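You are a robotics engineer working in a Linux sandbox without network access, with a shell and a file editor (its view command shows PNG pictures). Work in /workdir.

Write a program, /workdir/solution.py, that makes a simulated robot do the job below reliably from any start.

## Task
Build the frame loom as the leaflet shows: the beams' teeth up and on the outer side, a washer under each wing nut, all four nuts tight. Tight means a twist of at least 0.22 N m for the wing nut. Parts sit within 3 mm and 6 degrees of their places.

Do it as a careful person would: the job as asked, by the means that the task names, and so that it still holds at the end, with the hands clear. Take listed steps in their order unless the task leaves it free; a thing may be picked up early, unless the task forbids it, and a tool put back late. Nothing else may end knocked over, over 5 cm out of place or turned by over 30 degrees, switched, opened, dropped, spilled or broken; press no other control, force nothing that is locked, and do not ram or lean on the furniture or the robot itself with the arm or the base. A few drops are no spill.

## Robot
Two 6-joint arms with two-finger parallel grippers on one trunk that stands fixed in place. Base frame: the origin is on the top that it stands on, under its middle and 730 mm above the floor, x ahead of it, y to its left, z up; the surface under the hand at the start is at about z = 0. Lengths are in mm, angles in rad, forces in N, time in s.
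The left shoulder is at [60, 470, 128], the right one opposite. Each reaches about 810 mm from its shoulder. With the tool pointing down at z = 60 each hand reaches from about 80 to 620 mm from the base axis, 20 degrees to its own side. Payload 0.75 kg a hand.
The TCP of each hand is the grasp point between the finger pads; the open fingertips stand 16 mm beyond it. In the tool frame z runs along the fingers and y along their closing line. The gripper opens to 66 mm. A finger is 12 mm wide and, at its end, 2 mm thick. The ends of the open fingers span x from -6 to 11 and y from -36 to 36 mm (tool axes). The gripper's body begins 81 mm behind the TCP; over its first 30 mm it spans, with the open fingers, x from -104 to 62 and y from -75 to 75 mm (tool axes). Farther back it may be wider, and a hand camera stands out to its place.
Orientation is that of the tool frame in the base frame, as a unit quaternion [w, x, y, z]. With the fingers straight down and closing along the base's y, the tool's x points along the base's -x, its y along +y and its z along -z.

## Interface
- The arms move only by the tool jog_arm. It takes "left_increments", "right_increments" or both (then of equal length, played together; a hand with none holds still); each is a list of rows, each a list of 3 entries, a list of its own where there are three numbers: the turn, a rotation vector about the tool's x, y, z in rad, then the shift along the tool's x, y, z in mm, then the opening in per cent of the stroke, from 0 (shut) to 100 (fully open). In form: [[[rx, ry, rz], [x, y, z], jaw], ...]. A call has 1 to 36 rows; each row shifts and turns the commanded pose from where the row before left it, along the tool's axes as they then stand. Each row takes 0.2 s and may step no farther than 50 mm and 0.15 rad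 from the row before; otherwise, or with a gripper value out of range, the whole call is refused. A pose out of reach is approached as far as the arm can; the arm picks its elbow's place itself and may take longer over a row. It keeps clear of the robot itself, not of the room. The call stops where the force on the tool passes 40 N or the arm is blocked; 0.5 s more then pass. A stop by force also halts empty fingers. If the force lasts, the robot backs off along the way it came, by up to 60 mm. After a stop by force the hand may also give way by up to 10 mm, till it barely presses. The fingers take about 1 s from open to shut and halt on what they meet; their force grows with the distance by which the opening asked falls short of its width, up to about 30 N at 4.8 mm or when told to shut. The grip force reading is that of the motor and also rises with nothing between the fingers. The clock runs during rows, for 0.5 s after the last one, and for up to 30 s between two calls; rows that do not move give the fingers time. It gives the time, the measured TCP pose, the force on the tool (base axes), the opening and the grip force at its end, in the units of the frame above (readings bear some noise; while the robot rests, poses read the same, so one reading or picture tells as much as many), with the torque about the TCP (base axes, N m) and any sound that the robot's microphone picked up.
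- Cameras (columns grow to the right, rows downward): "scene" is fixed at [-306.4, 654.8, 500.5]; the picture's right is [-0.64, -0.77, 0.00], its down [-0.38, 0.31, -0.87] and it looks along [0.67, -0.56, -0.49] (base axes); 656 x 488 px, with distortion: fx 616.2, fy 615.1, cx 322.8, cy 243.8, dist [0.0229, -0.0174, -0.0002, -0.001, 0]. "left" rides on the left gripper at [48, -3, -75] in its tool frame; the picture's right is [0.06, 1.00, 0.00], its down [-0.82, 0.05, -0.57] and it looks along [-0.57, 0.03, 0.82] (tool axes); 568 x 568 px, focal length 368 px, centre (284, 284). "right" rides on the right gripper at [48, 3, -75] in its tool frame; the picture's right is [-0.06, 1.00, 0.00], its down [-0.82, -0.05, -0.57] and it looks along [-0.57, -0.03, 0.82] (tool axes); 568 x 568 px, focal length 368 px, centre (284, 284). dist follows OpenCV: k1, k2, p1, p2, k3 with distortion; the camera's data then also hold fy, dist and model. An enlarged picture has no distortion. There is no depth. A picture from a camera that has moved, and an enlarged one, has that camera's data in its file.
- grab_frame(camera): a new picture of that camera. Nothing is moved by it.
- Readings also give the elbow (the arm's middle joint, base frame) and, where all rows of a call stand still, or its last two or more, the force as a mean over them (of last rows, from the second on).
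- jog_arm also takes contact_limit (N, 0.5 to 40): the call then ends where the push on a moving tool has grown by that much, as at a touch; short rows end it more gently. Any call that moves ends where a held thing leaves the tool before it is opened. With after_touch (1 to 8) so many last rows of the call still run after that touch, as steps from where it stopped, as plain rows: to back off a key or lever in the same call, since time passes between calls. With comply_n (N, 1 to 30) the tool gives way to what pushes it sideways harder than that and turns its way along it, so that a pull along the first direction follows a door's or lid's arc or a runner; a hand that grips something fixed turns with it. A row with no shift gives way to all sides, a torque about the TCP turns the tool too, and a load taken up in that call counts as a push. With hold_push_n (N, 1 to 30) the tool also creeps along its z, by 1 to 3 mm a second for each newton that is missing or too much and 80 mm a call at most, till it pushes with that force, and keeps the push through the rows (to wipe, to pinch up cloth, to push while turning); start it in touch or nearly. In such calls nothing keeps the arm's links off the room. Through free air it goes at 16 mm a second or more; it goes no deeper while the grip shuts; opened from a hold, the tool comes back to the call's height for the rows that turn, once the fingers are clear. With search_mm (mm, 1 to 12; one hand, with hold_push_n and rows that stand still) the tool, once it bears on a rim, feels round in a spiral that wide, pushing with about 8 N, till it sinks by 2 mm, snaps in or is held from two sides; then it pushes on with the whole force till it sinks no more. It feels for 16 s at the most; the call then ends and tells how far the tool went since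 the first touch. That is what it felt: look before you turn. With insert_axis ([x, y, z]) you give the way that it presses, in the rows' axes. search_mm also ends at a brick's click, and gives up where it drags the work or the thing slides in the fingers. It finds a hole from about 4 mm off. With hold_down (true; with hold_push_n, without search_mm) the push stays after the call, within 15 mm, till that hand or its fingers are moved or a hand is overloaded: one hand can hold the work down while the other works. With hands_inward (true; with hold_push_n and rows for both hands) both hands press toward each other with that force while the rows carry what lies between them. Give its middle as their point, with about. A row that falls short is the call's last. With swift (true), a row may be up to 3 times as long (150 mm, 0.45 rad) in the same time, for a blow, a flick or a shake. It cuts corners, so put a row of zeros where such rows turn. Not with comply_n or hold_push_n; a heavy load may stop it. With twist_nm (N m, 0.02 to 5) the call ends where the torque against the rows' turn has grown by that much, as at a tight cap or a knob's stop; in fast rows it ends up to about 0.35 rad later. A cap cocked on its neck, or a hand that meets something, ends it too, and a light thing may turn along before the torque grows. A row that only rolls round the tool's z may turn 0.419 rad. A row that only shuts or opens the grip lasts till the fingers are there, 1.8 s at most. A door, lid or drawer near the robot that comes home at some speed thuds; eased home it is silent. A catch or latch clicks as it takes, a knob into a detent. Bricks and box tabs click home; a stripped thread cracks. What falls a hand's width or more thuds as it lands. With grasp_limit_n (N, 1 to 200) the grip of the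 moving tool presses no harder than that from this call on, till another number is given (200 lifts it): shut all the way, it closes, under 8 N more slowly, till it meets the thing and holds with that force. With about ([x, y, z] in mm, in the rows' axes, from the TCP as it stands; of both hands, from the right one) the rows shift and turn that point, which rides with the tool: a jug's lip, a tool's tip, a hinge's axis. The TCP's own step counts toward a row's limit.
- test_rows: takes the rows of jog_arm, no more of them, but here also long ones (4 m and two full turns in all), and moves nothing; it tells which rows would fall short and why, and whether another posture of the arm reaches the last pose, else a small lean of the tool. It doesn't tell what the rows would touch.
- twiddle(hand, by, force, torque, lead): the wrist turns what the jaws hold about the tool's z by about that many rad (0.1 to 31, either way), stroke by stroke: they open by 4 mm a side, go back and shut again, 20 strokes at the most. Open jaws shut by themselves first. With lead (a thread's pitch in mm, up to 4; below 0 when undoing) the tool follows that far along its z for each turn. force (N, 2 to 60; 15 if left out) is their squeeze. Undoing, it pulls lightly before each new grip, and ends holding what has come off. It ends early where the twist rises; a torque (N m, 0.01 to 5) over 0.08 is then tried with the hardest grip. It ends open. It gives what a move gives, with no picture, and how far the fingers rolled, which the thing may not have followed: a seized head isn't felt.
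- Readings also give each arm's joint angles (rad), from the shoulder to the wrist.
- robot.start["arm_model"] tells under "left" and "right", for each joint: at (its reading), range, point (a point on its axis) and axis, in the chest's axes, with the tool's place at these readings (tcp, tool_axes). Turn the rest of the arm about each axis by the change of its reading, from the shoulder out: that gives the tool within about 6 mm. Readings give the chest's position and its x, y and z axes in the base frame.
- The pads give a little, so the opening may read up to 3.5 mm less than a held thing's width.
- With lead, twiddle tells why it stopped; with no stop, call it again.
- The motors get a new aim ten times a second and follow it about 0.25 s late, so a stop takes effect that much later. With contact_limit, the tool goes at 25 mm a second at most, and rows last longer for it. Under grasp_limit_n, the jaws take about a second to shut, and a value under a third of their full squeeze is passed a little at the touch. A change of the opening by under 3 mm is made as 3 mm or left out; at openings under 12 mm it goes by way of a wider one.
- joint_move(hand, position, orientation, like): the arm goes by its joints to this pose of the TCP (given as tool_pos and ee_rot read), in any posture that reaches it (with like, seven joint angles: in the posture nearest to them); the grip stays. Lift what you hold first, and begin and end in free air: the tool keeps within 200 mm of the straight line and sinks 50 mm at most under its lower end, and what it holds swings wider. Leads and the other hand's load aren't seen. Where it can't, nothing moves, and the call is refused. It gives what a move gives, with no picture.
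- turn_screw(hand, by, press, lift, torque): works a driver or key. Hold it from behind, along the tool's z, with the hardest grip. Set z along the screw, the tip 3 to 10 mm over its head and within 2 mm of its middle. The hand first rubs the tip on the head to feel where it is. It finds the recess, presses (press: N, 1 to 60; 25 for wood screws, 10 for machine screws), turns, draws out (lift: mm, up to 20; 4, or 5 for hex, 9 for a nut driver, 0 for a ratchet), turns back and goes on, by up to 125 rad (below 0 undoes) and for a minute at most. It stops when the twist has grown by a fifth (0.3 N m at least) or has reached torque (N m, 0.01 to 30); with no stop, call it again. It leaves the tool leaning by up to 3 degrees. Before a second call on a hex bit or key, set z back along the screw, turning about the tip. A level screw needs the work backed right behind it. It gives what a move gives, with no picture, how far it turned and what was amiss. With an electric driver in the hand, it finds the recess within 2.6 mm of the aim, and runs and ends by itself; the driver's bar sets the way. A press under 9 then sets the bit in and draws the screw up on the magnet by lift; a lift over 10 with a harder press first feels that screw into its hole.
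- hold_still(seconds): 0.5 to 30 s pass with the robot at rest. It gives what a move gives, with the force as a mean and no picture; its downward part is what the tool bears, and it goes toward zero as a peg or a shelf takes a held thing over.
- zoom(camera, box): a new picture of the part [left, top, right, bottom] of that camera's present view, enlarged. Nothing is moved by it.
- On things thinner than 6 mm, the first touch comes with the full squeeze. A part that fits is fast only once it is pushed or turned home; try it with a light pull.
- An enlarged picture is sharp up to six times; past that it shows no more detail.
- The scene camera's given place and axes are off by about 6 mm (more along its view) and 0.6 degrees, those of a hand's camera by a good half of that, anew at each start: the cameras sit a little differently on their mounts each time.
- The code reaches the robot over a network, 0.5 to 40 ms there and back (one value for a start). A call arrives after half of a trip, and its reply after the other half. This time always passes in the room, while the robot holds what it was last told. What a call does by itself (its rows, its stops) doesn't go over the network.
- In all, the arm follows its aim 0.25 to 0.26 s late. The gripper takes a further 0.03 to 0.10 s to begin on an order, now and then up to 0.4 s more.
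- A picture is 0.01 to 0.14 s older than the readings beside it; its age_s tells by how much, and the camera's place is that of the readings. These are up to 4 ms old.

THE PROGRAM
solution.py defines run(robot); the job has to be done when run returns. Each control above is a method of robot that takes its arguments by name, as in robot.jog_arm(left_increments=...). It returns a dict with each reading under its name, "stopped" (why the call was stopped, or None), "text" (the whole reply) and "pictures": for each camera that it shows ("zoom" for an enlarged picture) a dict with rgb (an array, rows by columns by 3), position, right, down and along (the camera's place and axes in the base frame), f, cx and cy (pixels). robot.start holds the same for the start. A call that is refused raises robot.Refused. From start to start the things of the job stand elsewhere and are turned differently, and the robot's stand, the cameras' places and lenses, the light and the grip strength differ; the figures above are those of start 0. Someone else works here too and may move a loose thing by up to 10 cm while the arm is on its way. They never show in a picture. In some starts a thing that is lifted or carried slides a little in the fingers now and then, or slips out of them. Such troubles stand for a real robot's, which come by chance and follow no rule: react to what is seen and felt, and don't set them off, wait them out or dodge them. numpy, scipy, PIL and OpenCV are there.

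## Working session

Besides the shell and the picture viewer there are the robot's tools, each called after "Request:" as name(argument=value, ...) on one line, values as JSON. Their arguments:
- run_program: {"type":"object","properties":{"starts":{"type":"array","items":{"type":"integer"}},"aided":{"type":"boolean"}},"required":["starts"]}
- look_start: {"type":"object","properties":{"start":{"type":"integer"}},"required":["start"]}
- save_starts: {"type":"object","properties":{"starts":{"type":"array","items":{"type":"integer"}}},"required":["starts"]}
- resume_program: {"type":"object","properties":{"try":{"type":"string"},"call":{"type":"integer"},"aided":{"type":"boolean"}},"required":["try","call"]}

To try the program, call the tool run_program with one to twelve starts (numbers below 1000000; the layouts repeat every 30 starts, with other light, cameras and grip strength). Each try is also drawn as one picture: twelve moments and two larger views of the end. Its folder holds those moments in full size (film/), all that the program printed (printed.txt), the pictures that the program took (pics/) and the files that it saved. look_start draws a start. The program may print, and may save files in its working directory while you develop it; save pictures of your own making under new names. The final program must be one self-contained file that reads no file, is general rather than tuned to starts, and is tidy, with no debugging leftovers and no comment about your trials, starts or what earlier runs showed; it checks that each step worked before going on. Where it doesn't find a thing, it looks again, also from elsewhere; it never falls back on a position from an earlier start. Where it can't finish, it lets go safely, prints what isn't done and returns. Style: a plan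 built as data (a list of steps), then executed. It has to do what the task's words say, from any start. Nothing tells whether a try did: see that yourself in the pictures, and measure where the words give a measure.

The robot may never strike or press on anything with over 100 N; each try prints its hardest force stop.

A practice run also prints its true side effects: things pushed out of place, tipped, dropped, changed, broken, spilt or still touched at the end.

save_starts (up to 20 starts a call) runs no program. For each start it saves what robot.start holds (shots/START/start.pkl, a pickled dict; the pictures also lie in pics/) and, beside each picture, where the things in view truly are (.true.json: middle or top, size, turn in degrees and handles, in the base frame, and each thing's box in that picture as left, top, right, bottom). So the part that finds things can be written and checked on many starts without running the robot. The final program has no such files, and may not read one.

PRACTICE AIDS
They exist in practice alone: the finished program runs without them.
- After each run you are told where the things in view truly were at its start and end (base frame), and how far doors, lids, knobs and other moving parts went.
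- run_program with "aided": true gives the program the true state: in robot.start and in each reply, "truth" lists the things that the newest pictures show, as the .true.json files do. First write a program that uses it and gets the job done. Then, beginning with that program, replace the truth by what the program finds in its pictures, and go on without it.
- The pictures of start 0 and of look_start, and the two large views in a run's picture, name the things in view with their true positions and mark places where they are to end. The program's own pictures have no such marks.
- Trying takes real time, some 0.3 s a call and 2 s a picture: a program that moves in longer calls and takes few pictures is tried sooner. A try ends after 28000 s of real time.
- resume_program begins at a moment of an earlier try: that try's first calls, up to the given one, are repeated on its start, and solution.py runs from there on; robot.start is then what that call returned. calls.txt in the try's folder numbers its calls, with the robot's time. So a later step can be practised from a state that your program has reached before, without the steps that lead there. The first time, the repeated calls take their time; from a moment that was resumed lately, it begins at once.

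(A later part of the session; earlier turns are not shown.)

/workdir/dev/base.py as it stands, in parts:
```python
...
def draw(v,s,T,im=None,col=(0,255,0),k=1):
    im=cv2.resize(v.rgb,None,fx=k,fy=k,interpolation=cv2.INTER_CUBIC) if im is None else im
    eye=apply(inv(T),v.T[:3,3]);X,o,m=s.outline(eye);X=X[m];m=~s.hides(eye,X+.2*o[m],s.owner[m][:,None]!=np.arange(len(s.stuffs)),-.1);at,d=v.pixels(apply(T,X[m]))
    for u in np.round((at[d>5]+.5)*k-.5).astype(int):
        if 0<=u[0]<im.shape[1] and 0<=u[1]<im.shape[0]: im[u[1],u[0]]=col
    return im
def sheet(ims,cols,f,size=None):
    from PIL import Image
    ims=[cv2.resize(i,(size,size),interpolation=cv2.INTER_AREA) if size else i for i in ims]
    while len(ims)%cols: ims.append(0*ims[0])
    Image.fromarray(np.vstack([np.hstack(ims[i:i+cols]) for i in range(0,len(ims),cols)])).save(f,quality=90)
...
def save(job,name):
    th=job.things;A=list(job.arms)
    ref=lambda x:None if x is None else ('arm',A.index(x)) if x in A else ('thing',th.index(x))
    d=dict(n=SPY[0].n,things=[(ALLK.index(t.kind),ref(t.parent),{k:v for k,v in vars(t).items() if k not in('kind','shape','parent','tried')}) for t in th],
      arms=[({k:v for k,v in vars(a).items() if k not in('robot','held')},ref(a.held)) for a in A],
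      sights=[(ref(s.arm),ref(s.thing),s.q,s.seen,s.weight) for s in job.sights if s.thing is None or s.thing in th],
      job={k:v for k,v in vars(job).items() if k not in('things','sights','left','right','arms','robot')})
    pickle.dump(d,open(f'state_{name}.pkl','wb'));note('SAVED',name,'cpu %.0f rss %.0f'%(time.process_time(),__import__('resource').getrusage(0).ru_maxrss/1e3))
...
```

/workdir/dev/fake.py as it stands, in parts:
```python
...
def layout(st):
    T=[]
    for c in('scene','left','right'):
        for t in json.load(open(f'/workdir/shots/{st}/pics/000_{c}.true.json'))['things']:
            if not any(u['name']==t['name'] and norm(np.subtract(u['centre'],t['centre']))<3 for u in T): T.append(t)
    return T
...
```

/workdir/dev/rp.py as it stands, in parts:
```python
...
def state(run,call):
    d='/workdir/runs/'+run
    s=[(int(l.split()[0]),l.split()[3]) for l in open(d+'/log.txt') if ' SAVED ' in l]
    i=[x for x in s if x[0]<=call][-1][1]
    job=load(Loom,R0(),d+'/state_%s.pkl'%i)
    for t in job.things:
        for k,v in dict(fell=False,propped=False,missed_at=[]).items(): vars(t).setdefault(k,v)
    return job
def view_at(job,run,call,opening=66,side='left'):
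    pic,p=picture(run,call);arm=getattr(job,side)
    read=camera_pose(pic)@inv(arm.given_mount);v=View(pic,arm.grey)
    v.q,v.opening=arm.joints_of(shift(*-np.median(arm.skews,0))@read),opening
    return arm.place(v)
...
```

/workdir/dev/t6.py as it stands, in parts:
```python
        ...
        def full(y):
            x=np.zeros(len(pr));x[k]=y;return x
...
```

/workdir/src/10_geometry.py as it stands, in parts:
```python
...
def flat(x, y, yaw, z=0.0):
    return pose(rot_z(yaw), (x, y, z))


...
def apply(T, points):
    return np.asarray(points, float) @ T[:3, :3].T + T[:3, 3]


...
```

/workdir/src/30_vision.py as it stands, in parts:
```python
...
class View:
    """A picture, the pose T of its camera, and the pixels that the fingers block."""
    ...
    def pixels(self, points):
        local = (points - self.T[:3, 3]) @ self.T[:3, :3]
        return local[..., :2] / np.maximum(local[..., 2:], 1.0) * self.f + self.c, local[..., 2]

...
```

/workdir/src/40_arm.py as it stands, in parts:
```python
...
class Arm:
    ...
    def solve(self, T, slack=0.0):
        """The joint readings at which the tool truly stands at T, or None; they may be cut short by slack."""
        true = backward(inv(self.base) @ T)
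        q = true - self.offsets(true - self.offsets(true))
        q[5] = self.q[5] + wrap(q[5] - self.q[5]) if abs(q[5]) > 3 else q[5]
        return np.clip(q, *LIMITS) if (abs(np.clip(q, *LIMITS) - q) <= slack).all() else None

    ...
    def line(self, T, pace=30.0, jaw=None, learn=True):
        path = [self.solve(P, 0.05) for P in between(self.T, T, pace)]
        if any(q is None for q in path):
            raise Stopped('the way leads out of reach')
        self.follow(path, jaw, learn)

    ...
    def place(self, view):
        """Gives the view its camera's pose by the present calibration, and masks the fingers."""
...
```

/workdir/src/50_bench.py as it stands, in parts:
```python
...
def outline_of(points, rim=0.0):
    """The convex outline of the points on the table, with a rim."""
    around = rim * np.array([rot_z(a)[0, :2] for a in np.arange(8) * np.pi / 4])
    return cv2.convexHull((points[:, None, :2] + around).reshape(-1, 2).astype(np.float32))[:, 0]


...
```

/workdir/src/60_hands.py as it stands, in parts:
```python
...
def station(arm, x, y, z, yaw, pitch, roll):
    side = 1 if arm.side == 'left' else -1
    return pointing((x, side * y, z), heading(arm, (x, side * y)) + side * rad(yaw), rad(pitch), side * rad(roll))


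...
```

```bash
cd /workdir && cat src/25_parts.py; cat dev/fake.py; ls shots | tr '\n' ' '
```

```text
# ---------------------------------------------------------------- the loom's parts and the hand

RAIL, BEAM_TOP, BOLT_TOP, PEG_TOP = 20.0, 36.0, 45.0, 34.0
BOLTS = [(x, y) for x in (-130, 130) for y in (-85, 85)]
TIP = np.array([3.15, 0, 16.0])
PAD = shift(3.15, 0, 13.0)
FINGER = [(16, -1.95, 8.25, 0, 1.7), (-10, -9.1, 13.7, 2.05, 12.7), (-36, -20, 22, 4, 25), (-76, -26, 26, 7, 28)]


def frame_shape():
    s = Shape(1.0)
    for y in (-85, 85):
        s.box(0, y, 300, 28, 2, RAIL, WOOD, 1.2)
        for x in (-130, 130):
            s.post(x, y, 2.85, RAIL, BOLT_TOP, STEEL, 0.9)
        for x in (-60, 2, 48):
            s.post(x, y, 2.85, RAIL, PEG_TOP, BRASS, 0.9)
    for x in (-95, 95):
        s.box(x, 0, 28, 150, 2, 14, WOOD, 1.2)
    return s.done()


def slat_shape(width, length, height, stuff, teeth=()):
    s = Shape(1.0)
    s.box(0, 0, width, length, 0, height, stuff, 0.5)
    for y in (-85, 85):
        s.hole(0, y, 3.4, 0, height)
    for y in teeth:
        s.box(11, y, 8, 5.8, height, 23, TOOTH, 0.9)
    return s.done()


def bar_shape():
    s = Shape(1.0)
    s.box(0, 0, 16, 196, 4, 20, WOOD, 0.6)
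    for y in (-104.5, 104.5):
        s.box(0, y, 24, 13, 0, 24, CAP, 1.0)
    return s.done()


def block_shape():
    s = Shape(0.5)
    s.box(0, 0, 64, 20, 0, 8.9, BLUE, 0.5)
    s.box(0, 0, 32, 20, 7, 24, BLUE, 0.5)
    for side in (-1, 1):
        s.plate([(side * x, z) for x, z in ((8.6, 22), (16, 22), (16, 40), (10.45, 40), (8.6, 37))], 20, BLUE, 0.5)
        s.hole(side * 23, 0, 3.45, 0, 8.9)
    return s.done()


def nut_shape():
    s = Shape(0.25)
    s.post(0, 0, 7, 0, 9, BRASS, 0.7, loose=True)
    s.hole(0, 0, 3.35, 0, 9, BORE)
    wing = (6.4, 2.6), (12, 4.3), (17.5, 11.3), (16.45, 16.5), (14.6, 18), (10.2, 17.85), (5.6, 8.9)
    for side in (-1, 1):
        s.plate([(side * x, z) for x, z in wing], 3.0, BRASS, 0.3)
    return s.done()


def washer_shape():
    s = Shape(0.25)
    s.post(0, 0, 8.97, 0, 1.6, SHINY, 0.1, loose=True)
    s.hole(0, 0, 3.33, 0, 1.6)
    return s.done()


@lru_cache(100)
def hand_shape(opening, body=True, step=2.0):
    s = Shape(step)
    for side in (-1, 1):
        cuts = [rectangle(x0, x1, side * (opening / 2 + y0), side * (opening / 2 + y1), z)
                for z, x0, x1, y0, y1 in FINGER]
        for low, high in zip(cuts, cuts[1:]):
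            s.loft(low, high, DARK)
    if body:
        s.box(0, 0, 64, 150, -200, -76, DARK)
        s.box(53, 0, 22, 16, -94, -66, DARK)
        s.box(-67, 0, 74, 52, -140, -83, DARK)
    s.done()
    s.lot[s.X[:, 2] < -4] = np.inf
    return s


def board_shape():
    s = Shape(1.0)
    s.box(0, 0, 130, 170, 0, 8, SLATE, 0.8)
    s.loft(rectangle(-34.5, -29.5, -80, 80, 8), rectangle(-34.5, -29.5, -80, 80, 16), SLATE, edges=False)
    return s.done()


def leaflet_shape():
    s = Shape(2.0)
    s.plate([(0, 3.5), (2, 2.5), (153, 263), (151, 264)], 420, PAPER)
    return s.done()


def stand_shape():
    """The robot's trunk, the feet of its arms, the wall, and the leaflet of the job next to this one."""
    s = Shape(2.0)
    s.post(0, 0, 55, 0, 110, DARK)
    s.loft(rectangle(-35, 20, -25, 25, 100), rectangle(-215, -160, -25, 25, 600), DARK)
    for y in (-470, 470):
        s.post(60, y, 112, 0, 25, DARK)
        s.post(60, y, 97, 0, 170, DARK)
    s.loft(rectangle(700, 800, -900, 900, 0), rectangle(700, 800, -900, 900, 900), DARK, edges=False)
    s.loft(rectangle(500, 700, -900, -420, 0), rectangle(655, 700, -900, -420, 270), DARK, edges=False)
    return s.done()


MOUNTING, TURNING, MOVING = range(3)


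class Grip:
    """What a grip is good for; its point, closing direction and width; where on the pads the point is to lie."""

    def __init__(self, use, point, axis, width, pad=PAD):
        self.use, self.point, self.axis, self.width, self.pad = use, np.array(point, float), axis, width, pad


def slat_grips(height, width):
    return [Grip(MOVING if y else MOUNTING, (0, y, height), EX, width) for y in (0, -38, 38, -72, 72)]


def side_grips(x, height, span):
    return [Grip(MOVING, (x, y, height / 2), EZ, height) for y in (0, -38, 38, -72, 72) if abs(y) < span]


class Kind:
    """A sort of thing: how many there are, the stuffs it is known by, and its grips.

    It rests upright or as given by (tilt, roll); after a fall also tumbled round its length by the given angles.
    """

    def __init__(self, name, count, shape, stuffs, period, grips=(), rests=(), tumbles=()):
        def resting(R):
            return grounded(shape, pose(R) @ shift(*-shape.middle))

        self.name, self.count, self.shape, self.stuffs, self.period = name, count, shape, stuffs, rad(period)
        self.grips = grips
        self.rests = [resting(rot_x(rad(tilt)) @ rot_z(rad(roll))) for tilt, roll in [(0, 0), *rests]]
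        self.tumbles = [resting(rot_y(rad(angle))) for angle in tumbles]

    def spread(self, T):
        """How a thing may lie that rests on a level face."""
        return spread_of(10, 1, 5 if self is NUT else 1, 0.01 if self is WASHER else 10)

    def propped(self, T):
        """How a thing may lie that has fallen on to something."""
        return spread_of(10, 12, 10, 10)

    def brink(self, T):
        """An attitude from which a thing that lies tumbled at T falls nearer to upright, or None."""
        lie = deg(np.arctan2(-T[2, 0], T[2, 2]))
        if self is NUT:
            return rot_x(rad(130)) if T[2, 2] < -0.8 else None
        if self is WASHER:
            return rot_y(rad(np.clip(lie, -50, 50)))
        return rot_y(rad(127 if abs(lie) > 125 else 48 * np.sign(lie))) if self.tumbles else None


def lowest(shape, T):
    return apply(T, shape.tips)[:, 2].min()


def grounded(shape, T):
    return shift(z=-lowest(shape, T)) @ T


FRAME = Kind('frame', 1, frame_shape(), [WOOD, BRASS], 360, [Grip(MOVING, (-15, y, 11), EY, 28) for y in (-85, 85)])
WARP_BEAM = Kind('warp beam', 2, slat_shape(30, 210, 16, BEAM, range(-54, 55, 9)), [BEAM], 360,
                 slat_grips(6.5, 30) + side_grips(-7, 16, 100) + side_grips(10, 23, 54), tumbles=(90, -90, -162.4))
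STICK = Kind('lease stick', 1, slat_shape(20, 200, 9, RED), [RED], 180,
             slat_grips(4.3, 20) + side_grips(0, 9, 100), tumbles=(90,))
BAR = Kind('heddle bar', 1, bar_shape(), [WOOD, CAP], 180, slat_grips(10, 16))
BLOCK = Kind('heddle block', 2, block_shape(), [BLUE], 360,
             [Grip(MOUNTING, (0, 0, 15), EY, 20), Grip(TURNING, (0, 0, 27), EX, 32), Grip(MOVING, (0, 0, 20), EZ, 40)],
             [(90, 0)])
NUT = Kind('wing nut', 4, nut_shape(), [BRASS], 360,
           [Grip(MOUNTING, (0, 0, 4.7), EY, 14, shift(0.6, 0, 13)), Grip(TURNING, (0, 0, 12), EX, 35),
            Grip(MOVING, (0, 0, 5.5), EZ, 11)]
           + [Grip(TURNING, (13 * side, 0, 13), unit([0.84 * side, 0, -0.54]), 10) for side in (-1, 1)],
           [(90, 0), (90, 18.6), (90, -18.6), (121, 0)], tumbles=(180,))
WASHER = Kind('washer', 4, washer_shape(), [SHINY], 1,
              [Grip(MOUNTING, (0, 0, 0.8), rot_z(rad(yaw))[:, 0], 18) for yaw in range(0, 180, 30)])
BOARD = Kind('parts board', 1, board_shape(), [SLATE], 180)
LEAFLET = Kind('leaflet', 1, leaflet_shape(), [PAPER], 360)
STAND = Kind('stand', 1, stand_shape(), [DARK], 360)
KINDS = [FRAME, BOARD, WARP_BEAM, STICK, BAR, BLOCK, NUT, WASHER]
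# ridges that a washer overhangs on both sides: their distance from the middle, half length and height
RIDGES = {BOARD: (32, 80, 16), BLOCK: (13.2, 10, 40)}
exec(open('/workdir/dev/base.py').read())
def note(what,*a):
    if what in('MOVE','STAND','FRAME','DRAG'): LOG.append(what[0]+':'+(a[0].kind.name.split()[-1]+a[1][0]+('%d/%d/%d'%(a[2],a[3],a[5]) if what=='STAND' else '') if what!='FRAME' else '%d,%d,%d'%(*(a[2][:2,3]-a[0][:2,3]),deg(wrap(yaw_of(a[2])-yaw_of(a[0]))))))
    if what=='travel' and a[3]<10: LOG.append('room%.0f'%a[3])
LOG=[]
def layout(st):
    T=[]
    for c in('scene','left','right'):
        for t in json.load(open(f'/workdir/shots/{st}/pics/000_{c}.true.json'))['things']:
            if not any(u['name']==t['name'] and norm(np.subtract(u['centre'],t['centre']))<3 for u in T): T.append(t)
    return T
class FArm(Arm):
    def play(s,rows,**o): s.q=s.aim.copy();s.opening=s.jaw if s.jaw else s.pending;CALLS[0]+=1
    @staticmethod
    def friction(q): return np.zeros(6)
CALLS=[0]
class Fake(Loom):
    def __init__(s,st,rng=None):
        class R: pass
        R.start=pickle.load(open(f'/workdir/shots/{st}/start.pkl','rb'));R.last={'left_force':[0]}
        Bench.__init__(s);s.robot=R;s.left,s.right=s.arms=FArm(R,'left'),FArm(R,'right')
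        for t in layout(st):
            for k in KINDS:
                if t['name'].endswith(k.name):
                    rest=k.rests[1] if k is NUT else k.rests[0];z=16 if k is WASHER else 8 if k is NUT and t['centre'][2]>12 else 0
                    s.things.append(Thing(k,flat(*t['centre'][:2],rad(t['yaw']),z)@rest))
        F=s.frame;F.local=levelled(F.T);B=s.all(BOARD)[0];B.local=levelled(B.T)
        s.things.append(Thing(LEAFLET,flat(max(482,apply(F.T,F.shape.tips)[:,0].max()+6),F.T[1,3]+12,0)));s.gather([])
        for a in s.arms: a.swing(a.solve(station(a,*PARKED)),jaw=STROKE)
    def pick(s,h): h.arm.pending=h.grip.width;Loom.pick(s,h)
    def locate(s,*a): pass
    def locate_held(s,*a): return True
    def locate_frame(s,*a): pass
    def fit(s,*a): return True
    def search(s,k): LOG.append('SEARCH')
    def review(s,a): pass
FArm.look=lambda *a:None
Fake.centred=lambda *a:True
Fake.confirm=lambda s,seat:setattr(seat.part,'local',min(seat.poses,key=lambda p:norm(gap(p,seat.part.local)[3:])))
Fake.tighten=Fake.mount
_put=Loom.put
def put(s,arm,place,base=None,**o):
    if base: LOG.append('p')
    _put(s,arm,place,base,**o)
Fake.put=put
if __name__=='__main__':
  for st in map(int,sys.argv[1:]):
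    LOG.clear();CALLS[0]=0;j=Fake(st);t=time.time()
    for name,f,a in plan(j):
        if a and not j.loose(a[0].kind): continue
        try: f(*a)
        except (Trouble,Stopped) as e: LOG.append('TROUBLE '+name+' '+str(e));break
    print(st,'%.0fs'%(time.time()-t),CALLS[0],' '.join(LOG).replace('M:washerr','w'),flush=True)
0 1 10 11 12 13 14 15 16 17 18 19 2 20 21 22 23 24 25 26 27 28 29 3 4 44 48 5 6 7 8 9 
```

Request:
save_starts(starts=[74,104,134,164])

```text
shots/74: start.pkl, pics/000_scene.true.json, pics/000_right.true.json, pics/000_left.true.json
shots/104: start.pkl, pics/000_scene.true.json, pics/000_right.true.json, pics/000_left.true.json
shots/134: start.pkl, pics/000_scene.true.json, pics/000_right.true.json, pics/000_left.true.json
shots/164: start.pkl, pics/000_scene.true.json, pics/000_right.true.json, pics/000_left.true.json
```

```bash
cd /workdir && cat dev/base.py && cat dev/t28.py && cat dev/rp.py && ls runs/045_start74 | head -20 && head -40 runs/045_start74/log.txt | cut -c1-250
```

```text
import sys,os,pickle,time,glob,json
for _f in sorted(glob.glob('/workdir/src/[1-8]*.py')): exec(compile(open(_f).read(),_f,'exec'))
np.set_printoptions(precision=2,suppress=True,linewidth=160)
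def draw(v,s,T,im=None,col=(0,255,0),k=1):
    im=cv2.resize(v.rgb,None,fx=k,fy=k,interpolation=cv2.INTER_CUBIC) if im is None else im
    eye=apply(inv(T),v.T[:3,3]);X,o,m=s.outline(eye);X=X[m];m=~s.hides(eye,X+.2*o[m],s.owner[m][:,None]!=np.arange(len(s.stuffs)),-.1);at,d=v.pixels(apply(T,X[m]))
    for u in np.round((at[d>5]+.5)*k-.5).astype(int):
        if 0<=u[0]<im.shape[1] and 0<=u[1]<im.shape[0]: im[u[1],u[0]]=col
    return im
def sheet(ims,cols,f,size=None):
    from PIL import Image
    ims=[cv2.resize(i,(size,size),interpolation=cv2.INTER_AREA) if size else i for i in ims]
    while len(ims)%cols: ims.append(0*ims[0])
    Image.fromarray(np.vstack([np.hstack(ims[i:i+cols]) for i in range(0,len(ims),cols)])).save(f,quality=90)
def loadviews(run,tag,arm):
    out=[]
    for d in pickle.load(open(f'/workdir/runs/{run}/views.pkl','rb')):
        if d['tag']==tag and d['side']==arm.side:
            v=View(dict(rgb=cv2.imdecode(d['rgb'],1),f=d['f'],cx=d['c'][0]+.5,cy=d['c'][1]+.5),arm.grey);v.q=d['q'];v.opening=d['opening'];out.append(arm.place(v))
    return out
class Spy:
    """counts calls so that a state can be saved for resume_program"""
    def __init__(s,r): s.r=r;s.n=0;s.start=r.start;s.Refused=r.Refused;s.last=r.start;s.truth=[]
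    def __getattr__(s,k):
        if k.startswith('__'): raise AttributeError(k)
        f=getattr(s.r,k)
        def g(*a,**o):
            s.n+=1;x=f(*a,**o)
            if 'clock' in x: s.last=x
            s.reply=x;s.truth=x.get('truth',s.truth)
            return x
        return g
SPY=[None];LOGF=[None]
def fmt(x):
    if isinstance(x,np.ndarray) and x.shape==(4,4): return '(%.1f %.1f %.1f|%.1f %.1f %.1f)'%(*x[:3,3],*deg(rot_log(x[:3,:3])))
    if isinstance(x,np.ndarray): return '['+' '.join('%.2f'%v for v in x.ravel())+']'
    if isinstance(x,(float,np.floating)): return '%.2f'%x
    if isinstance(x,Thing): return x.kind.name
    return str(x)
def note(what,*a):
    n=SPY[0].n if SPY[0] else 0
    if a and isinstance(a[0],View):
        v,t,f=a[:3];os.makedirs('fits',exist_ok=True)
        im=draw(v,t.shape,t.T,col=(255,0,0));cv2.imwrite(f'fits/{n:04d}.jpg',draw(v,t.shape,f.T,im)[...,::-1])
        a=(t,'share',f.share,'firm',f.firm,int(f.count),gap(t.T,f.T)*[1,1,1,57.3,57.3,57.3],*a[3:])
    with open('log.txt','a') as o: print(n,'t%.0f'%(SPY[0].last['clock'] if SPY[0] else 0),what,*map(fmt,a),file=o)
def truth_of(thing,T):
    tr=getattr(SPY[0],'truth',None)
    tr=tr.get('things') if isinstance(tr,dict) else tr
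    if not tr: return ''
    m=apply(T,thing.shape.middle);w=thing.kind.name.split()[-1]
    c=[t for t in tr if w in t.get('name','')]
    if not c: return 'no truth'
    P=lambda t:np.array(t['centre'])
    t=min(c,key=lambda t:norm(P(t)-m));return 'TRUE off '+fmt(P(t)-m)+' tilt %s'%t.get('tilt')
ALLK=KINDS+[LEAFLET,STAND]
def save(job,name):
    th=job.things;A=list(job.arms)
    ref=lambda x:None if x is None else ('arm',A.index(x)) if x in A else ('thing',th.index(x))
    d=dict(n=SPY[0].n,things=[(ALLK.index(t.kind),ref(t.parent),{k:v for k,v in vars(t).items() if k not in('kind','shape','parent','tried')}) for t in th],
      arms=[({k:v for k,v in vars(a).items() if k not in('robot','held')},ref(a.held)) for a in A],
      sights=[(ref(s.arm),ref(s.thing),s.q,s.seen,s.weight) for s in job.sights if s.thing is None or s.thing in th],
      job={k:v for k,v in vars(job).items() if k not in('things','sights','left','right','arms','robot')})
    pickle.dump(d,open(f'state_{name}.pkl','wb'));note('SAVED',name,'cpu %.0f rss %.0f'%(time.process_time(),__import__('resource').getrusage(0).ru_maxrss/1e3))
def load(cls,robot,f):
    d=pickle.load(open(f,'rb'));job=cls.__new__(cls);job.robot=robot;robot.n=d['n'];vars(job).update(d['job'])
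    A=job.left,job.right=job.arms=tuple(Arm.__new__(Arm) for _ in range(2));th=job.things=[Thing(ALLK[k],np.eye(4)) for k,_,_ in d['things']]
    de=lambda r:None if r is None else (A if r[0]=='arm' else th)[r[1]]
    for t,(_,p,v) in zip(th,d['things']): vars(t).update(v);t.parent=de(p)
    for a,(v,h) in zip(A,d['arms']): vars(a).update(v);a.held=de(h);a.robot=robot
    job.sights=[]
    for a,t,q,seen,w in d['sights']:
        s=Sight.__new__(Sight);s.arm,s.thing,s.q,s.seen,s.weight=de(a),de(t),q,seen,w;job.sights.append(s)
    return job
exec(open('/workdir/dev/base.py').read())
def prepare(st,verbose=True):
    run=f'012_start{st}';truth,start=pickle.load(open(f'runs/{run}/truth.pkl','rb'))
    class R: pass
    R.start=start;b=Bench();A={};V={};t=time.time()
    for side in ('left','right'):
        a=A[side]=Arm(R,side);a.grey=loadviews(run,'survey',a)[0].grey
        V[side]=loadviews(run,'survey',a);b.sight_fingers(a,V[side])
        for v in V[side]: b.sight_marks(a,v,(FRAME,STICK,BAR) if side=='left' else (BOARD,FRAME,STICK))
    res=calibrate(b.sights)
    if verbose: print(st,'%.1fs'%(time.time()-t),[round(x[1],2) for x in TRACE if x[0]=='finger'][-2:],' '.join('%s%.0f'%(s.thing.kind.name[:1] if s.thing else '\nF',r) for s,r in zip(b.sights,res)))
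    return b,A,[A[s].place(v) for s in A for v in V[s]],truth
if __name__=='__main__':
  for st in map(int,sys.argv[1:]):
    b,A,V,truth=prepare(st,False);t=time.time();TRACE.clear();b.find_leaflet(V);b.gather(V);print(st,'%.1fs'%(time.time()-t),end=' ')
    for t in b.things[1:]:
        g=min([u for u in truth if u['name'].endswith(t.kind.name)] or [dict(centre=(0,0,0),yaw=0)],key=lambda u:norm(t.middle-u['centre']));print(t.kind.name.split()[-1][:3],*(t.middle-g['centre']).round().astype(int),'/%d'%round(deg(wrap(yaw_of(t.T)-rad(g['yaw'])))),end='; ')
    print('MISSING',[k.name for k in KINDS if b.missing(k)])
exec(open('/workdir/dev/base.py').read())
import re
from PIL import Image
def note(*a): pass
class R0:
    n=0
def picture(run,call):
    d='/workdir/runs/'+run
    cs=[int(l.split()[0]) for l in open(d+'/calls.txt') if l.split()[-1] in('zoom','grab_frame')]
    ps=[p for p in sorted(glob.glob(d+'/pics/*.png'),key=lambda p:int(os.path.basename(p).split('_')[0])) if not os.path.basename(p).startswith('000')]
    ps=ps[len(ps)-len(cs):] if len(ps)>=len(cs) else ps
    k=max(i for i,c in enumerate(cs) if c<=call);p=ps[k]
    j=json.load(open(p[:-4]+'.json'));j['rgb']=np.array(Image.open(p).convert('RGB'));return j,p
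def state(run,call):
    d='/workdir/runs/'+run
    s=[(int(l.split()[0]),l.split()[3]) for l in open(d+'/log.txt') if ' SAVED ' in l]
    i=[x for x in s if x[0]<=call][-1][1]
    job=load(Loom,R0(),d+'/state_%s.pkl'%i)
    for t in job.things:
        for k,v in dict(fell=False,propped=False,missed_at=[]).items(): vars(t).setdefault(k,v)
    return job
def view_at(job,run,call,opening=66,side='left'):
    pic,p=picture(run,call);arm=getattr(job,side)
    read=camera_pose(pic)@inv(arm.given_mount);v=View(pic,arm.grey)
    v.q,v.opening=arm.joints_of(shift(*-np.median(arm.skews,0))@read),opening
    return arm.place(v)
def parse(s):
    v=list(map(float,re.findall(r'-?\d+\.\d+',s)));return pose(rot(rad(v[3:6])),v[:3])
def show_edges(f,v,k=1):
    im=cv2.resize(v.rgb,None,fx=k,fy=k)
    for e in f.edges:
        m=misses(e,f.T)[0];at=v.pixels(apply(f.T,e['X']))[0]
        for p,w,mm,l in zip(at,e['weight'],m,e['leeway']):
            cv2.circle(im,tuple(((p+.5)*k-.5).round().astype(int).tolist()),1,(255,0,0) if w==0 else (0,255,0) if abs(mm)<l else (0,0,255),-1)
    return im
TRACE=[]
calls.txt
film
film.png
fits
log.txt
pics
printed.txt
solution.py
state_0.pkl
state_1.pkl
state_2.pkl
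90 t143 SAVED 0 cpu 8 rss 194
90 t143 missing ['warp beam']
90 t143 STEP first warp beam
90 t143 travel left (403.4 401.2 64.7|6.4 179.9 0.6) room 14.00 1
93 t150 fit warp beam share 0.89 firm 0.75 377 [0.66 0.37 -0.12 -0.08 0.26 0.21]
96 t154   creep [-0.43 -0.31 -6.82 -0.15 -0.21 0.05] -> [0.22 0.79 0.73 0.29 0.03 0.35] lag [0.03 -0.14 -0.24 0.17 -0.10 0.23] [0.00 1.00 1.00 -1.00 -1.00 1.00]
97 t155   creep [0.22 0.79 -3.27 0.29 0.03 0.35] -> [0.80 -1.02 -0.65 -0.19 -0.19 -0.12] lag [0.01 -0.05 -0.23 0.07 -0.44 -0.01] [0.00 1.00 1.00 1.00 -1.00 -1.00]
98 t156   creep [0.80 -1.02 -2.65 -0.19 -0.19 -0.12] -> [-1.14 0.89 0.73 0.15 0.15 0.20] lag [0.09 -0.23 -0.13 -0.03 -0.18 0.33] [0.00 1.00 1.00 -1.00 -1.00 1.00]
98 t156 ALIGN 1.45 -0.73
98 t156 grip error (-1.2 -0.8 0.7|0.1 -0.2 0.2)
99 t158 opening 29.10 30
99 t158 travel left (449.2 370.2 85.2|180.0 2.7 -0.3) room 14.00 3
104 t166 fit warp beam share 0.86 firm 0.63 301 [-0.53 -0.27 -0.12 0.02 -0.11 0.42]
104 t166 in hand (3.3 0.3 18.5|126.7 -127.6 -0.3)
105 t166 fit frame share 0.99 firm 0.97 194 [0.05 0.24 -0.04 -0.00 0.02 -0.06]
108 t169   creep [0.52 -0.04 -6.28 -0.04 0.22 -0.32] -> [0.51 0.06 -0.50 -0.04 0.13 0.34] lag [-0.09 -0.02 -0.36 0.08 -0.12 0.22] [-1.00 1.00 1.00 1.00 -1.00 1.00]
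109 t170   creep [0.51 0.06 -3.50 -0.04 0.13 0.34] -> [-0.11 0.33 0.09 -0.05 0.13 0.32] lag [-0.08 -0.00 -0.40 0.14 0.01 -0.62] [-1.00 1.00 1.00 1.00 -1.00 -1.00]
110 t171   creep [-0.11 0.33 -2.11 -0.05 0.13 0.32] -> [1.27 -0.62 1.02 -0.41 -0.12 -0.49] lag [0.01 -0.03 -0.58 -0.06 -0.04 0.07] [-1.00 1.00 1.00 1.00 -1.00 -1.00]
110 t171 ALIGN 2.10 -0.95
113 t174   creep [-0.55 -0.03 -7.99 0.21 0.00 -0.19] -> [0.08 -0.00 0.49 0.08 -0.22 -0.12] lag [0.44 -0.32 0.02 -0.19 -0.56 0.76] [1.00 1.00 1.00 -1.00 -1.00 1.00]
114 t176   creep [0.08 -0.00 -2.51 0.08 -0.22 -0.12] -> [-0.30 0.46 0.05 0.40 0.26 0.31] lag [0.41 -0.15 -0.22 -0.03 -0.10 0.33] [1.00 1.00 1.00 -1.00 -1.00 1.00]
115 t177   creep [-0.30 0.46 -2.15 0.40 0.26 0.31] -> [0.45 -0.69 0.69 -0.05 -0.21 -0.26] lag [0.44 -0.28 -0.21 -0.06 -0.26 0.22] [1.00 1.00 1.00 1.00 -1.00 -1.00]
115 t177 ALIGN 1.29 -0.68
118 t180   creep [-0.69 0.58 -8.80 0.21 0.23 0.15] -> [-0.55 -1.57 1.24 -0.39 -0.00 -0.35] lag [0.43 -0.35 -0.03 -0.26 -0.34 0.38] [1.00 1.00 1.00 1.00 -1.00 -1.00]
119 t181   creep [-0.55 -1.57 -1.76 -0.39 -0.00 -0.35] -> [0.38 0.53 -0.34 0.29 0.02 0.09] lag [0.42 -0.21 -0.15 -0.20 -0.23 0.66] [1.00 1.00 1.00 -1.00 -1.00 1.00]
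120 t182   creep [0.38 0.53 -2.54 0.29 0.02 0.09] -> [-0.08 -0.58 -0.42 0.05 0.25 -0.15] lag [0.41 0.01 -0.36 -0.20 0.01 0.39] [1.00 1.00 1.00 1.00 -1.00 -1.00]
120 t182 ALIGN 0.87 0.41
121 t185   creep [-0.08 -0.58 -7.72 0.05 0.25 -0.15] -> [1.00 0.04 1.94 0.16 -0.30 0.15] lag [0.38 -0.19 -0.53 -0.17 0.15 0.61] [1.00 1.00 1.00 -1.00 -1.00 1.00]
121 t185 PECK warp beam (0, 0) 6.94 [-0.30 -0.60 0.10]
122 t187   creep [1.00 0.04 -19.06 0.16 -0.30 0.15] -> [-0.28 -0.08 -1.51 -0.02 -0.05 -0.18] lag [0.44 -0.19 -0.22 -0.18 -0.22 0.45] [1.00 1.00 1.00 1.00 -1.00 -1.00]
122 t187 HOME 0 0.51 [-0.60 -0.60 1.50]
127 t191 fit frame share 0.94 firm 0.83 171 [0.06 0.30 0.27 0.00 -0.05 0.15]
127 t191 fit warp beam share 0.77 firm 0.74 280 [0.94 0.34 0.35 0.10 -0.18 -0.06]
127 t191 CONFIRM warp beam True (0.3 -1.0 0.3|-0.2 -0.1 -0.1) 20.00
127 t191 SAVED 1 cpu 9 rss 194
127 t191 STEP frame within reach
127 t191 travel left (319.7 289.2 260.7|-45.8 -154.0 -8.1) room 14.00 1
130 t197 FRAME (393.0 209.0 0.2|0.0 -0.0 -88.2) -> (383.0 259.0 0.0|0.0 0.0 -88.2)
130 t197 travel left (477.6 223.5 69.3|125.2 129.3 0.0) room 14.00 1
133 t200 fit frame share 0.98 firm 0.94 375 [-0.18 0.17 0.17 0.17 0.01 -0.10]
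```

```bash
cd /workdir && cat > tmp/lay.py <<'E'
exec(open('/workdir/dev/fake.py').read().split("class FArm")[0])
for st in map(int,sys.argv[1:]):
    print(st,'; '.join('%s %d,%d/%d'%(t['name'].split()[-1],*t['centre'][:2],t['yaw']) for t in layout(st)))
E
python3 tmp/lay.py 14 44 74 104 134 164; cat tools/build.py; cat dev/full.py
```

```text
14 frame 396,214/-88; beam 402,407/-93; beam 257,570/90; washer 352,-18/81; washer 395,-25/81; washer 439,-31/81; washer 482,-38/81; block 133,0/62; block 264,155/88; bar 336,482/-79; stick 132,282/-47; nut 248,-140/28; nut 473,-93/-129; nut 486,-180/27; nut 226,28/-169; board 412,-60/-99
44 frame 396,214/-88; beam 402,407/-93; beam 257,570/90; washer 352,-18/81; washer 395,-25/81; washer 439,-31/81; washer 482,-38/81; block 133,0/62; block 264,155/88; bar 336,482/-79; stick 132,282/-47; nut 248,-140/28; nut 473,-93/-129; nut 486,-180/27; nut 226,28/-169; board 412,-60/-99
74 frame 396,214/-88; beam 402,407/-93; beam 257,570/90; washer 352,-18/81; washer 395,-25/81; washer 439,-31/81; washer 482,-38/81; block 133,0/62; block 264,155/88; bar 336,482/-79; stick 132,282/-47; nut 248,-140/28; nut 473,-93/-129; nut 486,-180/27; nut 226,28/-169; board 412,-60/-99
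104 frame 396,214/-88; beam 402,407/-93; beam 257,570/90; washer 352,-18/81; washer 395,-25/81; washer 439,-31/81; washer 482,-38/81; block 133,0/62; block 264,155/88; bar 336,482/-79; stick 132,282/-47; nut 248,-140/28; nut 473,-93/-129; nut 486,-180/27; nut 226,28/-169; board 412,-60/-99
134 frame 396,214/-88; beam 402,407/-93; beam 257,570/90; washer 352,-18/81; washer 395,-25/81; washer 439,-31/81; washer 482,-38/81; block 133,0/62; block 264,155/88; bar 336,482/-79; stick 132,282/-47; nut 248,-140/28; nut 473,-93/-129; nut 486,-180/27; nut 226,28/-169; board 412,-60/-99
164 frame 396,214/-88; beam 401,407/-93; beam 257,571/90; washer 352,-18/81; washer 395,-25/81; washer 439,-31/81; washer 482,-38/81; block 133,0/62; block 264,155/88; bar 336,482/-79; stick 132,282/-47; nut 248,-140/28; nut 473,-93/-129; nut 486,-180/27; nut 226,28/-169; board 412,-60/-99
import glob,re,ast,sys
text=''.join(open(f).read() for f in sorted(glob.glob('/workdir/src/[1-8]*.py')))
lines=[l for l in text.split('\n') if not re.match(r'\s*(note\(|TRACE)',l)]
text='\n'.join(lines).rstrip('\n')+'\n'
ast.parse(text)
assert 'TRACE' not in text and 'truth' not in text and 'robot.last' not in text and '__import__' not in text
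open(sys.argv[1] if len(sys.argv)>1 else '/workdir/solution.py','w').write(text)
print(len(text.split('\n')),'lines; longest',max(map(len,text.split('\n'))))
exec(open('/workdir/dev/base.py').read())
RESUME=None
def run(robot):
    robot=SPY[0]=Spy(robot)
    if RESUME: job=load(Loom,robot,RESUME)
    else:
        job=Loom(robot);job.done=0;attempt(job,'survey',job.survey,[]);job.near=np.sign(job.frame.T[1,0]);save(job,'0')
        note('missing',[k.name for k in KINDS if job.missing(k)])
    steps=plan(job)
    for i,st in enumerate(steps):
        if i<job.done: continue
        note('STEP',st[0])
        if not attempt(job,*st): print('FAILED',st[0]);break
        job.done=i+1;save(job,str(i+1))
    attempt(job,'free',job.recover,[]);attempt(job,'retire',job.retire,[])
```

```bash
cd /workdir && cat > tmp/lay2.py <<'E'
exec(open('/workdir/dev/fake.py').read().split("class FArm")[0])
from PIL import Image
im=np.full((1150,800,3),255,np.uint8)
def px(p): return (int(700-p[1]),int(700-p[0]))
im=np.full((760,1150,3),255,np.uint8)
col={'frame':(200,200,200),'beam':(200,120,0),'washer':(0,0,0),'block':(0,0,255),'bar':(0,160,0),'stick':(255,0,0),'nut':(200,0,200),'board':(160,220,220)}
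ext={}
for st in range(30):
    for t in layout(st):
        n=t['name'].split()[-1]
        k=[k for k in KINDS if t['name'].endswith(k.name)]
        if not k: continue
        k=k[0];T=flat(*t['centre'][:2],rad(t['yaw']))@k.rests[0]
        o=outline_of(apply(T,k.shape.tips))
        cv2.polylines(im,[np.array([px(p) for p in o])],True,col[n],1)
        ext.setdefault(n,[]).append(t['centre'][:2])
for n,v in ext.items(): v=np.array(v);print(n,len(v),v.min(0),v.max(0))
for y in(-470,470): cv2.circle(im,px((60,y)),112,(0,0,0),2)
cv2.circle(im,px((0,0)),55,(0,0,0),2)
Image.fromarray(im).save('tmp/a.png')
E
python3 tmp/lay2.py
cat > tmp/c1.py <<'E'
exec(open('/workdir/dev/rp.py').read())
run='045_start74';job=state(run,95)
d='/workdir/runs/'+run
cs=[int(l.split()[0]) for l in open(d+'/calls.txt') if l.split()[-1] in('zoom','grab_frame') and int(l.split()[0])<=90]
ims=[]
for i,c in enumerate(cs[:14]):
    v=view_at(job,run,c)
    T=flat(257,570,rad(90));ims.append(draw(v,WARP_BEAM.shape,T))
sheet(ims[:6],3,'tmp/a.jpg',480)
E
python3 tmp/c1.py
```

```text
frame 30 [293.  71.] [416. 214.]
beam 60 [198. 201.] [526. 570.]
washer 120 [ 272. -153.] [501. -18.]
block 60 [  81. -315.] [659. 201.]
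bar 30 [304. 355.] [500. 542.]
stick 30 [64. 30.] [265. 400.]
nut 115 [  94. -288.] [573. 157.]
board 30 [ 339. -174.] [434. -60.]
```

View /workdir/tmp/a.png

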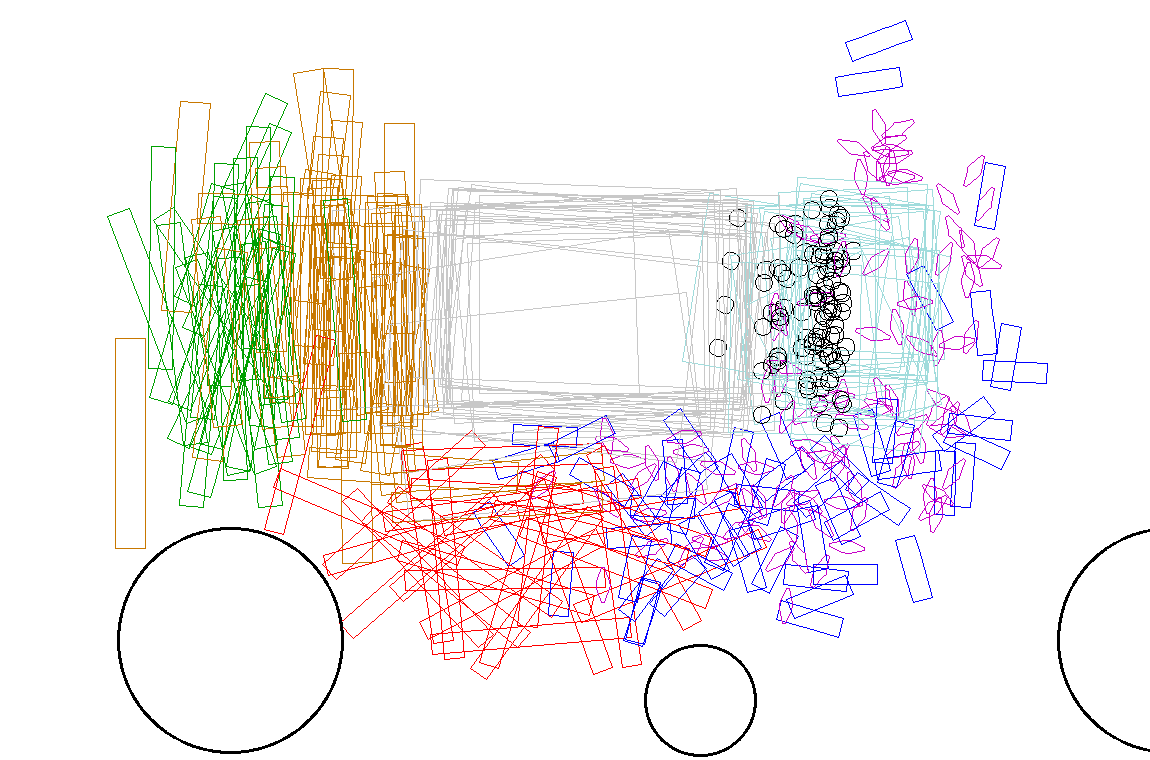

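View /workdir/tmp/a.jpg

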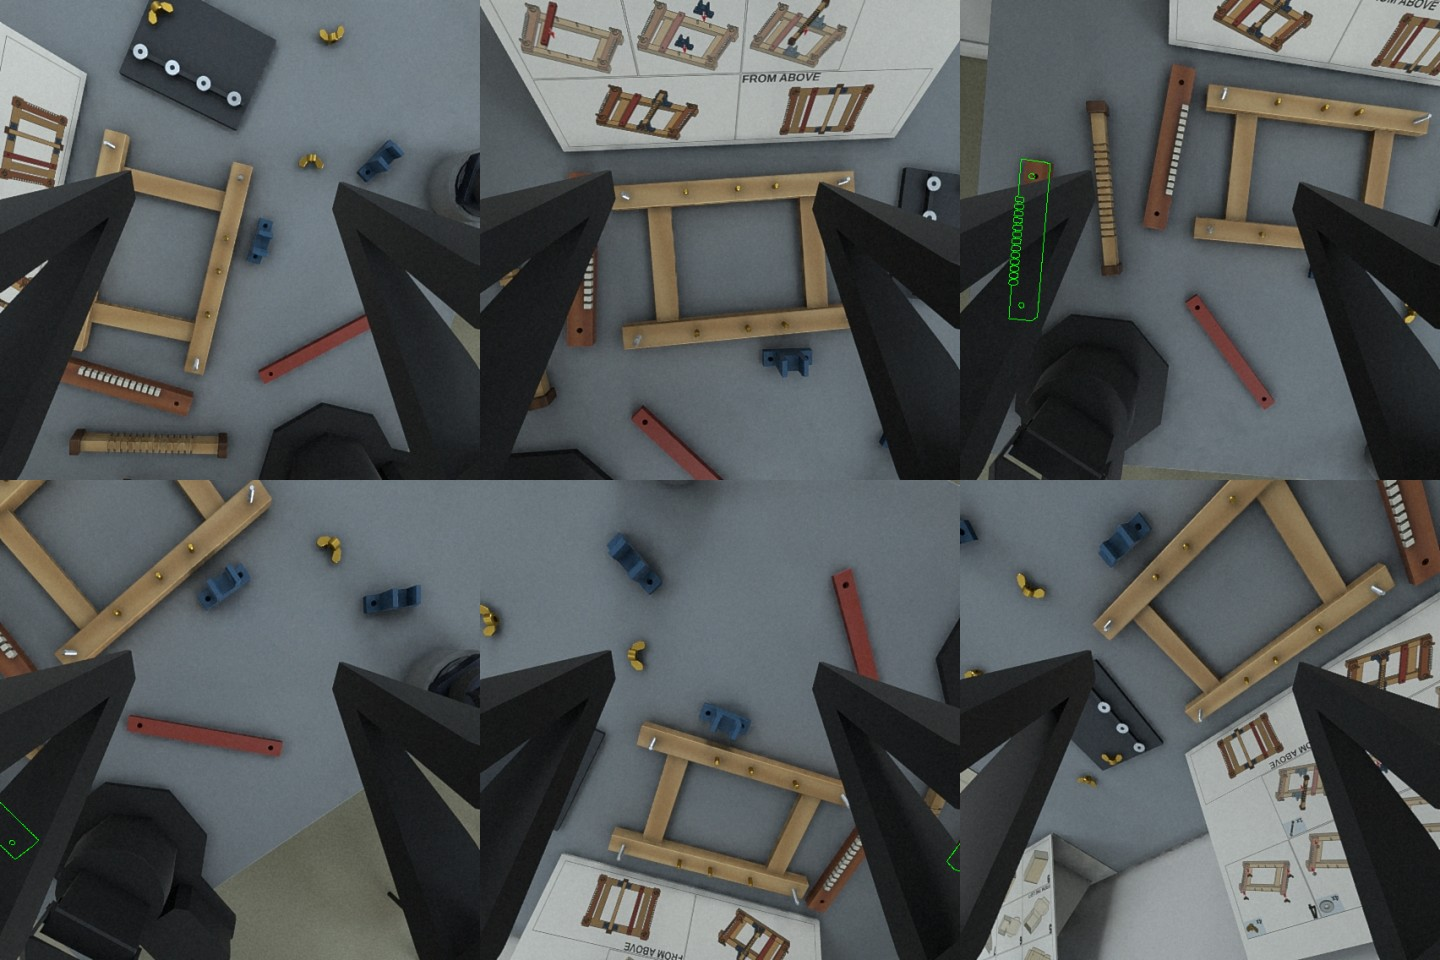

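```bash
cd /workdir && cat src/30_vision.py | sed -n 1,110p && grep -n "def on_bench" -A6 src/*.py
```

```text
# ---------------------------------------------------------------- pictures

# hue (degrees), saturation and log brightness, all against the table's grey
ANY = (-9, 9)
COLOURS = {WOOD: ((-68, -46), (0.26, 0.72), ANY), BRASS: ((-100, -58), (0.62, 9), ANY),
           BEAM: ((-45, -22), (0.30, 0.9), ANY), RED: ((-20, 0), (0.40, 9), ANY),
           BLUE: ((118, 168), (0.13, 9), ANY), CAP: ((-50, -22), (0.22, 0.6), (-9, -0.2)),
           STEEL: (None, (-9, 0.22), (-0.45, 9)), TOOTH: (None, (-9, 0.27), (-0.35, 9)),
           DARK: (None, (-9, 0.3), (-9, -0.5)), SLATE: (None, (-9, 0.12), (-9, -0.3)),
           PAPER: (None, (-9, 0.22), (0.1, 9)), SHINY: (None, (-9, 0.22), ANY),
           HOLE: (None, ANY, ANY), BORE: (None, ANY, ANY)}
# the same, widened for edges, which have to be found in glare and shade too
EDGE_COLOURS = {**COLOURS, WOOD: ((-68, -46), (0.17, 0.72), ANY), BEAM: ((-48, -18), (0.14, 0.9), ANY),
                RED: ((-22, 2), (0.2, 9), ANY), TOOTH: (None, (-9, 0.27), (-0.85, 9))}
HUED = np.array([COLOURS[stuff][0] is not None for stuff in range(len(COLOURS))])


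def within(x, span, soft):
    return np.clip(np.minimum(x - span[0], span[1] - x) / soft + 0.5, 0, 1)


def like(colours, ranges):
    hue, saturation, light = colours
    hues, saturations, lights = ranges
    score = within(saturation, saturations, 0.1) * within(light, lights, 0.2)
    return score if hues is None else score * within(hue, hues, 6)


class View:
    """A picture, the pose T of its camera, and the pixels that the fingers block."""

    def __init__(self, picture, grey):
        self.rgb, self.T = picture['rgb'], None
        self.f, self.c = float(picture['f']), np.array([picture['cx'], picture['cy']]) - 0.5
        self.size = np.array(self.rgb.shape[1::-1])
        self.cache, self.blocked = {}, np.zeros(self.rgb.shape[:2], bool)
        self.grey = self.table_grey(grey)

    def table_grey(self, usual):
        L = np.log(cv2.resize(self.rgb, None, fx=0.125, fy=0.125, interpolation=cv2.INTER_AREA) + 6.0).reshape(-1, 3)
        if usual is None:
            return np.median(L[(np.ptp(L, axis=1) < 0.25) & (L.mean(1) > np.log(70))], 0)
        light = (L - usual).mean(1)
        plain = light[(np.ptp(L - usual, axis=1) < 0.045) & (abs(light - 0.05) < 0.33)]
        return usual + np.median(np.r_[plain, np.zeros(len(L) // 25)])

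    def smooth(self, sigma):
        if sigma not in self.cache:
            self.cache[sigma] = cv2.GaussianBlur(self.rgb.astype(np.float32), (0, 0), sigma)
        return self.cache[sigma]

    def pixels(self, points):
        local = (points - self.T[:3, 3]) @ self.T[:3, :3]
        return local[..., :2] / np.maximum(local[..., 2:], 1.0) * self.f + self.c, local[..., 2]

    def ground(self, pixels, z):
        """Where the rays of these pixels meet the level z."""
        xy = (np.asarray(pixels, float) - self.c) / self.f
        rays = np.concatenate([xy, np.ones_like(xy[..., :1])], -1) @ self.T[:3, :3].T
        return self.T[:3, 3] + rays * (z - self.T[2, 3]) / np.minimum(rays[..., 2:], -0.02)

    def colours(self, rgb):
        L = np.log(rgb + 6) - self.grey.astype(np.float32)
        u, v = L[..., 0] - L[..., 1], L[..., 2] - L[..., 1]
        return deg(np.arctan2(v, u)), np.hypot(u, v), L.mean(-1)

    def likeness(self, stuff):
        if 'colours' not in self.cache:
            self.cache['colours'] = self.colours(self.smooth(1.2))
        if ('like', stuff) not in self.cache:
            score = like(self.cache['colours'], COLOURS[stuff])
            if stuff == SHINY:
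                width = int(12 * self.f / self.T[2, 3]) | 1
                rise = cv2.morphologyEx(self.cache['colours'][2], cv2.MORPH_TOPHAT, np.ones((width, width)))
                score *= within(rise, (0.2, 9), 0.15) * within(self.cache['colours'][2], (-0.6, 9), 0.2)
            self.cache['like', stuff] = score.astype(np.float32)
        return self.cache['like', stuff]

    def scale(self, point):
        """Pixels to the millimetre at this point."""
        return self.f / max(20.0, self.pixels(point)[1])

    def cover(self, shape, T, mm):
        """The pixels that the shape covers, with a rim."""
        width = int(2 * mm * self.scale(apply(T, shape.middle))) | 1
        return cv2.dilate((self.paint(shape, T) >= 0).astype(np.uint8), np.ones((width, width))) > 0

    def paint(self, shape, T, project=None, size=None):
        """A picture of the shape's stuffs, with -1 beside it."""
        canvas = np.full((self.size if size is None else size)[::-1], -1, np.int16)
        for i in np.argsort(-norm(apply(T, shape.middles) - self.T[:3, 3], axis=1)):
            at, depth = (project or self.pixels)(apply(T, shape.corners[i]))
            if depth.min() > 1:
                hull = cv2.convexHull((np.clip(at, -3e4, 3e4) * 8).round().astype(np.int32))
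                cv2.fillConvexPoly(canvas, hull, int(shape.stuffs[i]), shift=3)
        return canvas


def find_edges(view, shape, T, reach, blockers, spacing=4.0):
    """Looks along the normals of the shape's contour for the edges in the picture."""
    eye = apply(inv(T), view.T[:3, 3])
    X, out, shows = shape.outline(eye)
    W = apply(T, X)
    at, depth = view.pixels(W)
    along = view.pixels(W + 0.1 * shape.t @ T[:3, :3].T)[0] - at
    dense = np.where(shape.kind == EDGE, 1.0, 2.0)
    k = np.nonzero(shows & (depth > 15) & (at > 3).all(1) & (at < view.size - 4).all(1)
                   & (shape.lot < norm(along, axis=1) * 10 * shape.length * dense / spacing))[0]
src/30_vision.py:207:def on_bench(point):
src/30_vision.py-208-    return 20 < point[0] < 700 and -420 < point[1] < 620
src/30_vision.py-209-
src/30_vision.py-210-
src/30_vision.py-211-def patches(view, kind, free, level):
src/30_vision.py-212-    """The middles of the patches of the kind's colour, largest first, with their share of its size."""
src/30_vision.py-213-    mask = ((view.likeness(kind.stuffs[0]) > 0.5) & free).astype(np.uint8)
```

```bash
cd /workdir && cat > tmp/cov.py <<'E'
exec(open('/workdir/dev/rp.py').read())
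run='045_start74';job=state(run,95)
v0=view_at(job,run,4)
for a in job.arms: a.errors=a.errors*0
cells=np.stack(np.meshgrid(np.arange(700,20,-5.),np.arange(680,-450,-5.),0,indexing='ij'),-1)[:,:,0]
def cov(arm,stop):
    T=station(arm,*stop);q=arm.solve(T)
    if q is None: return None
    v=View(dict(rgb=v0.rgb,f=v0.f,cx=284,cy=284),arm.grey);v.q=q;v.opening=66;arm.place(v)
    at,d=v.pixels(cells);ok=(abs(at-v.c)<v.c-8).all(-1)&(d>50)&(d<600)
    i=np.clip(at.round().astype(int),0,567)
    return ok&~v.blocked[i[...,1],i[...,0]]
def total(stops): return sum(cov(a,s).astype(int) for a in job.arms for s in stops)
def show(*cs):
    ims=[]
    for c in cs:
        im=np.array([(255,0,0),(255,160,0),(255,255,0),(150,255,100),(0,200,0)],np.uint8)[np.minimum(c,4)]
        im=cv2.resize(im,None,fx=3,fy=3,interpolation=cv2.INTER_NEAREST)
        px=lambda x,y:(int((680-y)*.6),int((700-x)*.6))
        for y in range(-400,700,100): cv2.line(im,px(700,y),px(20,y),(90,90,90));cv2.putText(im,str(y),px(680,y),0,.35,(0,0,0))
        for x in range(100,700,100): cv2.line(im,px(x,680),px(x,-450),(90,90,90));cv2.putText(im,str(x),px(x,675),0,.35,(0,0,0))
        for y in(-470,470): cv2.circle(im,px(60,y),67,(0,0,0),2)
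        ims.append(im)
    Image.fromarray(np.hstack(ims)).save('tmp/a.png')
if __name__=='__main__':
    show(total(HIGH_STATIONS),total(HIGH_STATIONS+LOW_STATIONS))
E
python3 tmp/cov.py
```

```text
Traceback (most recent call last):
  File "/workdir/tmp/cov.py", line 3, in <module>
    v0=view_at(job,run,4)
  File "<string>", line 23, in view_at
  File "<string>", line 12, in picture
ValueError: max() iterable argument is empty
```

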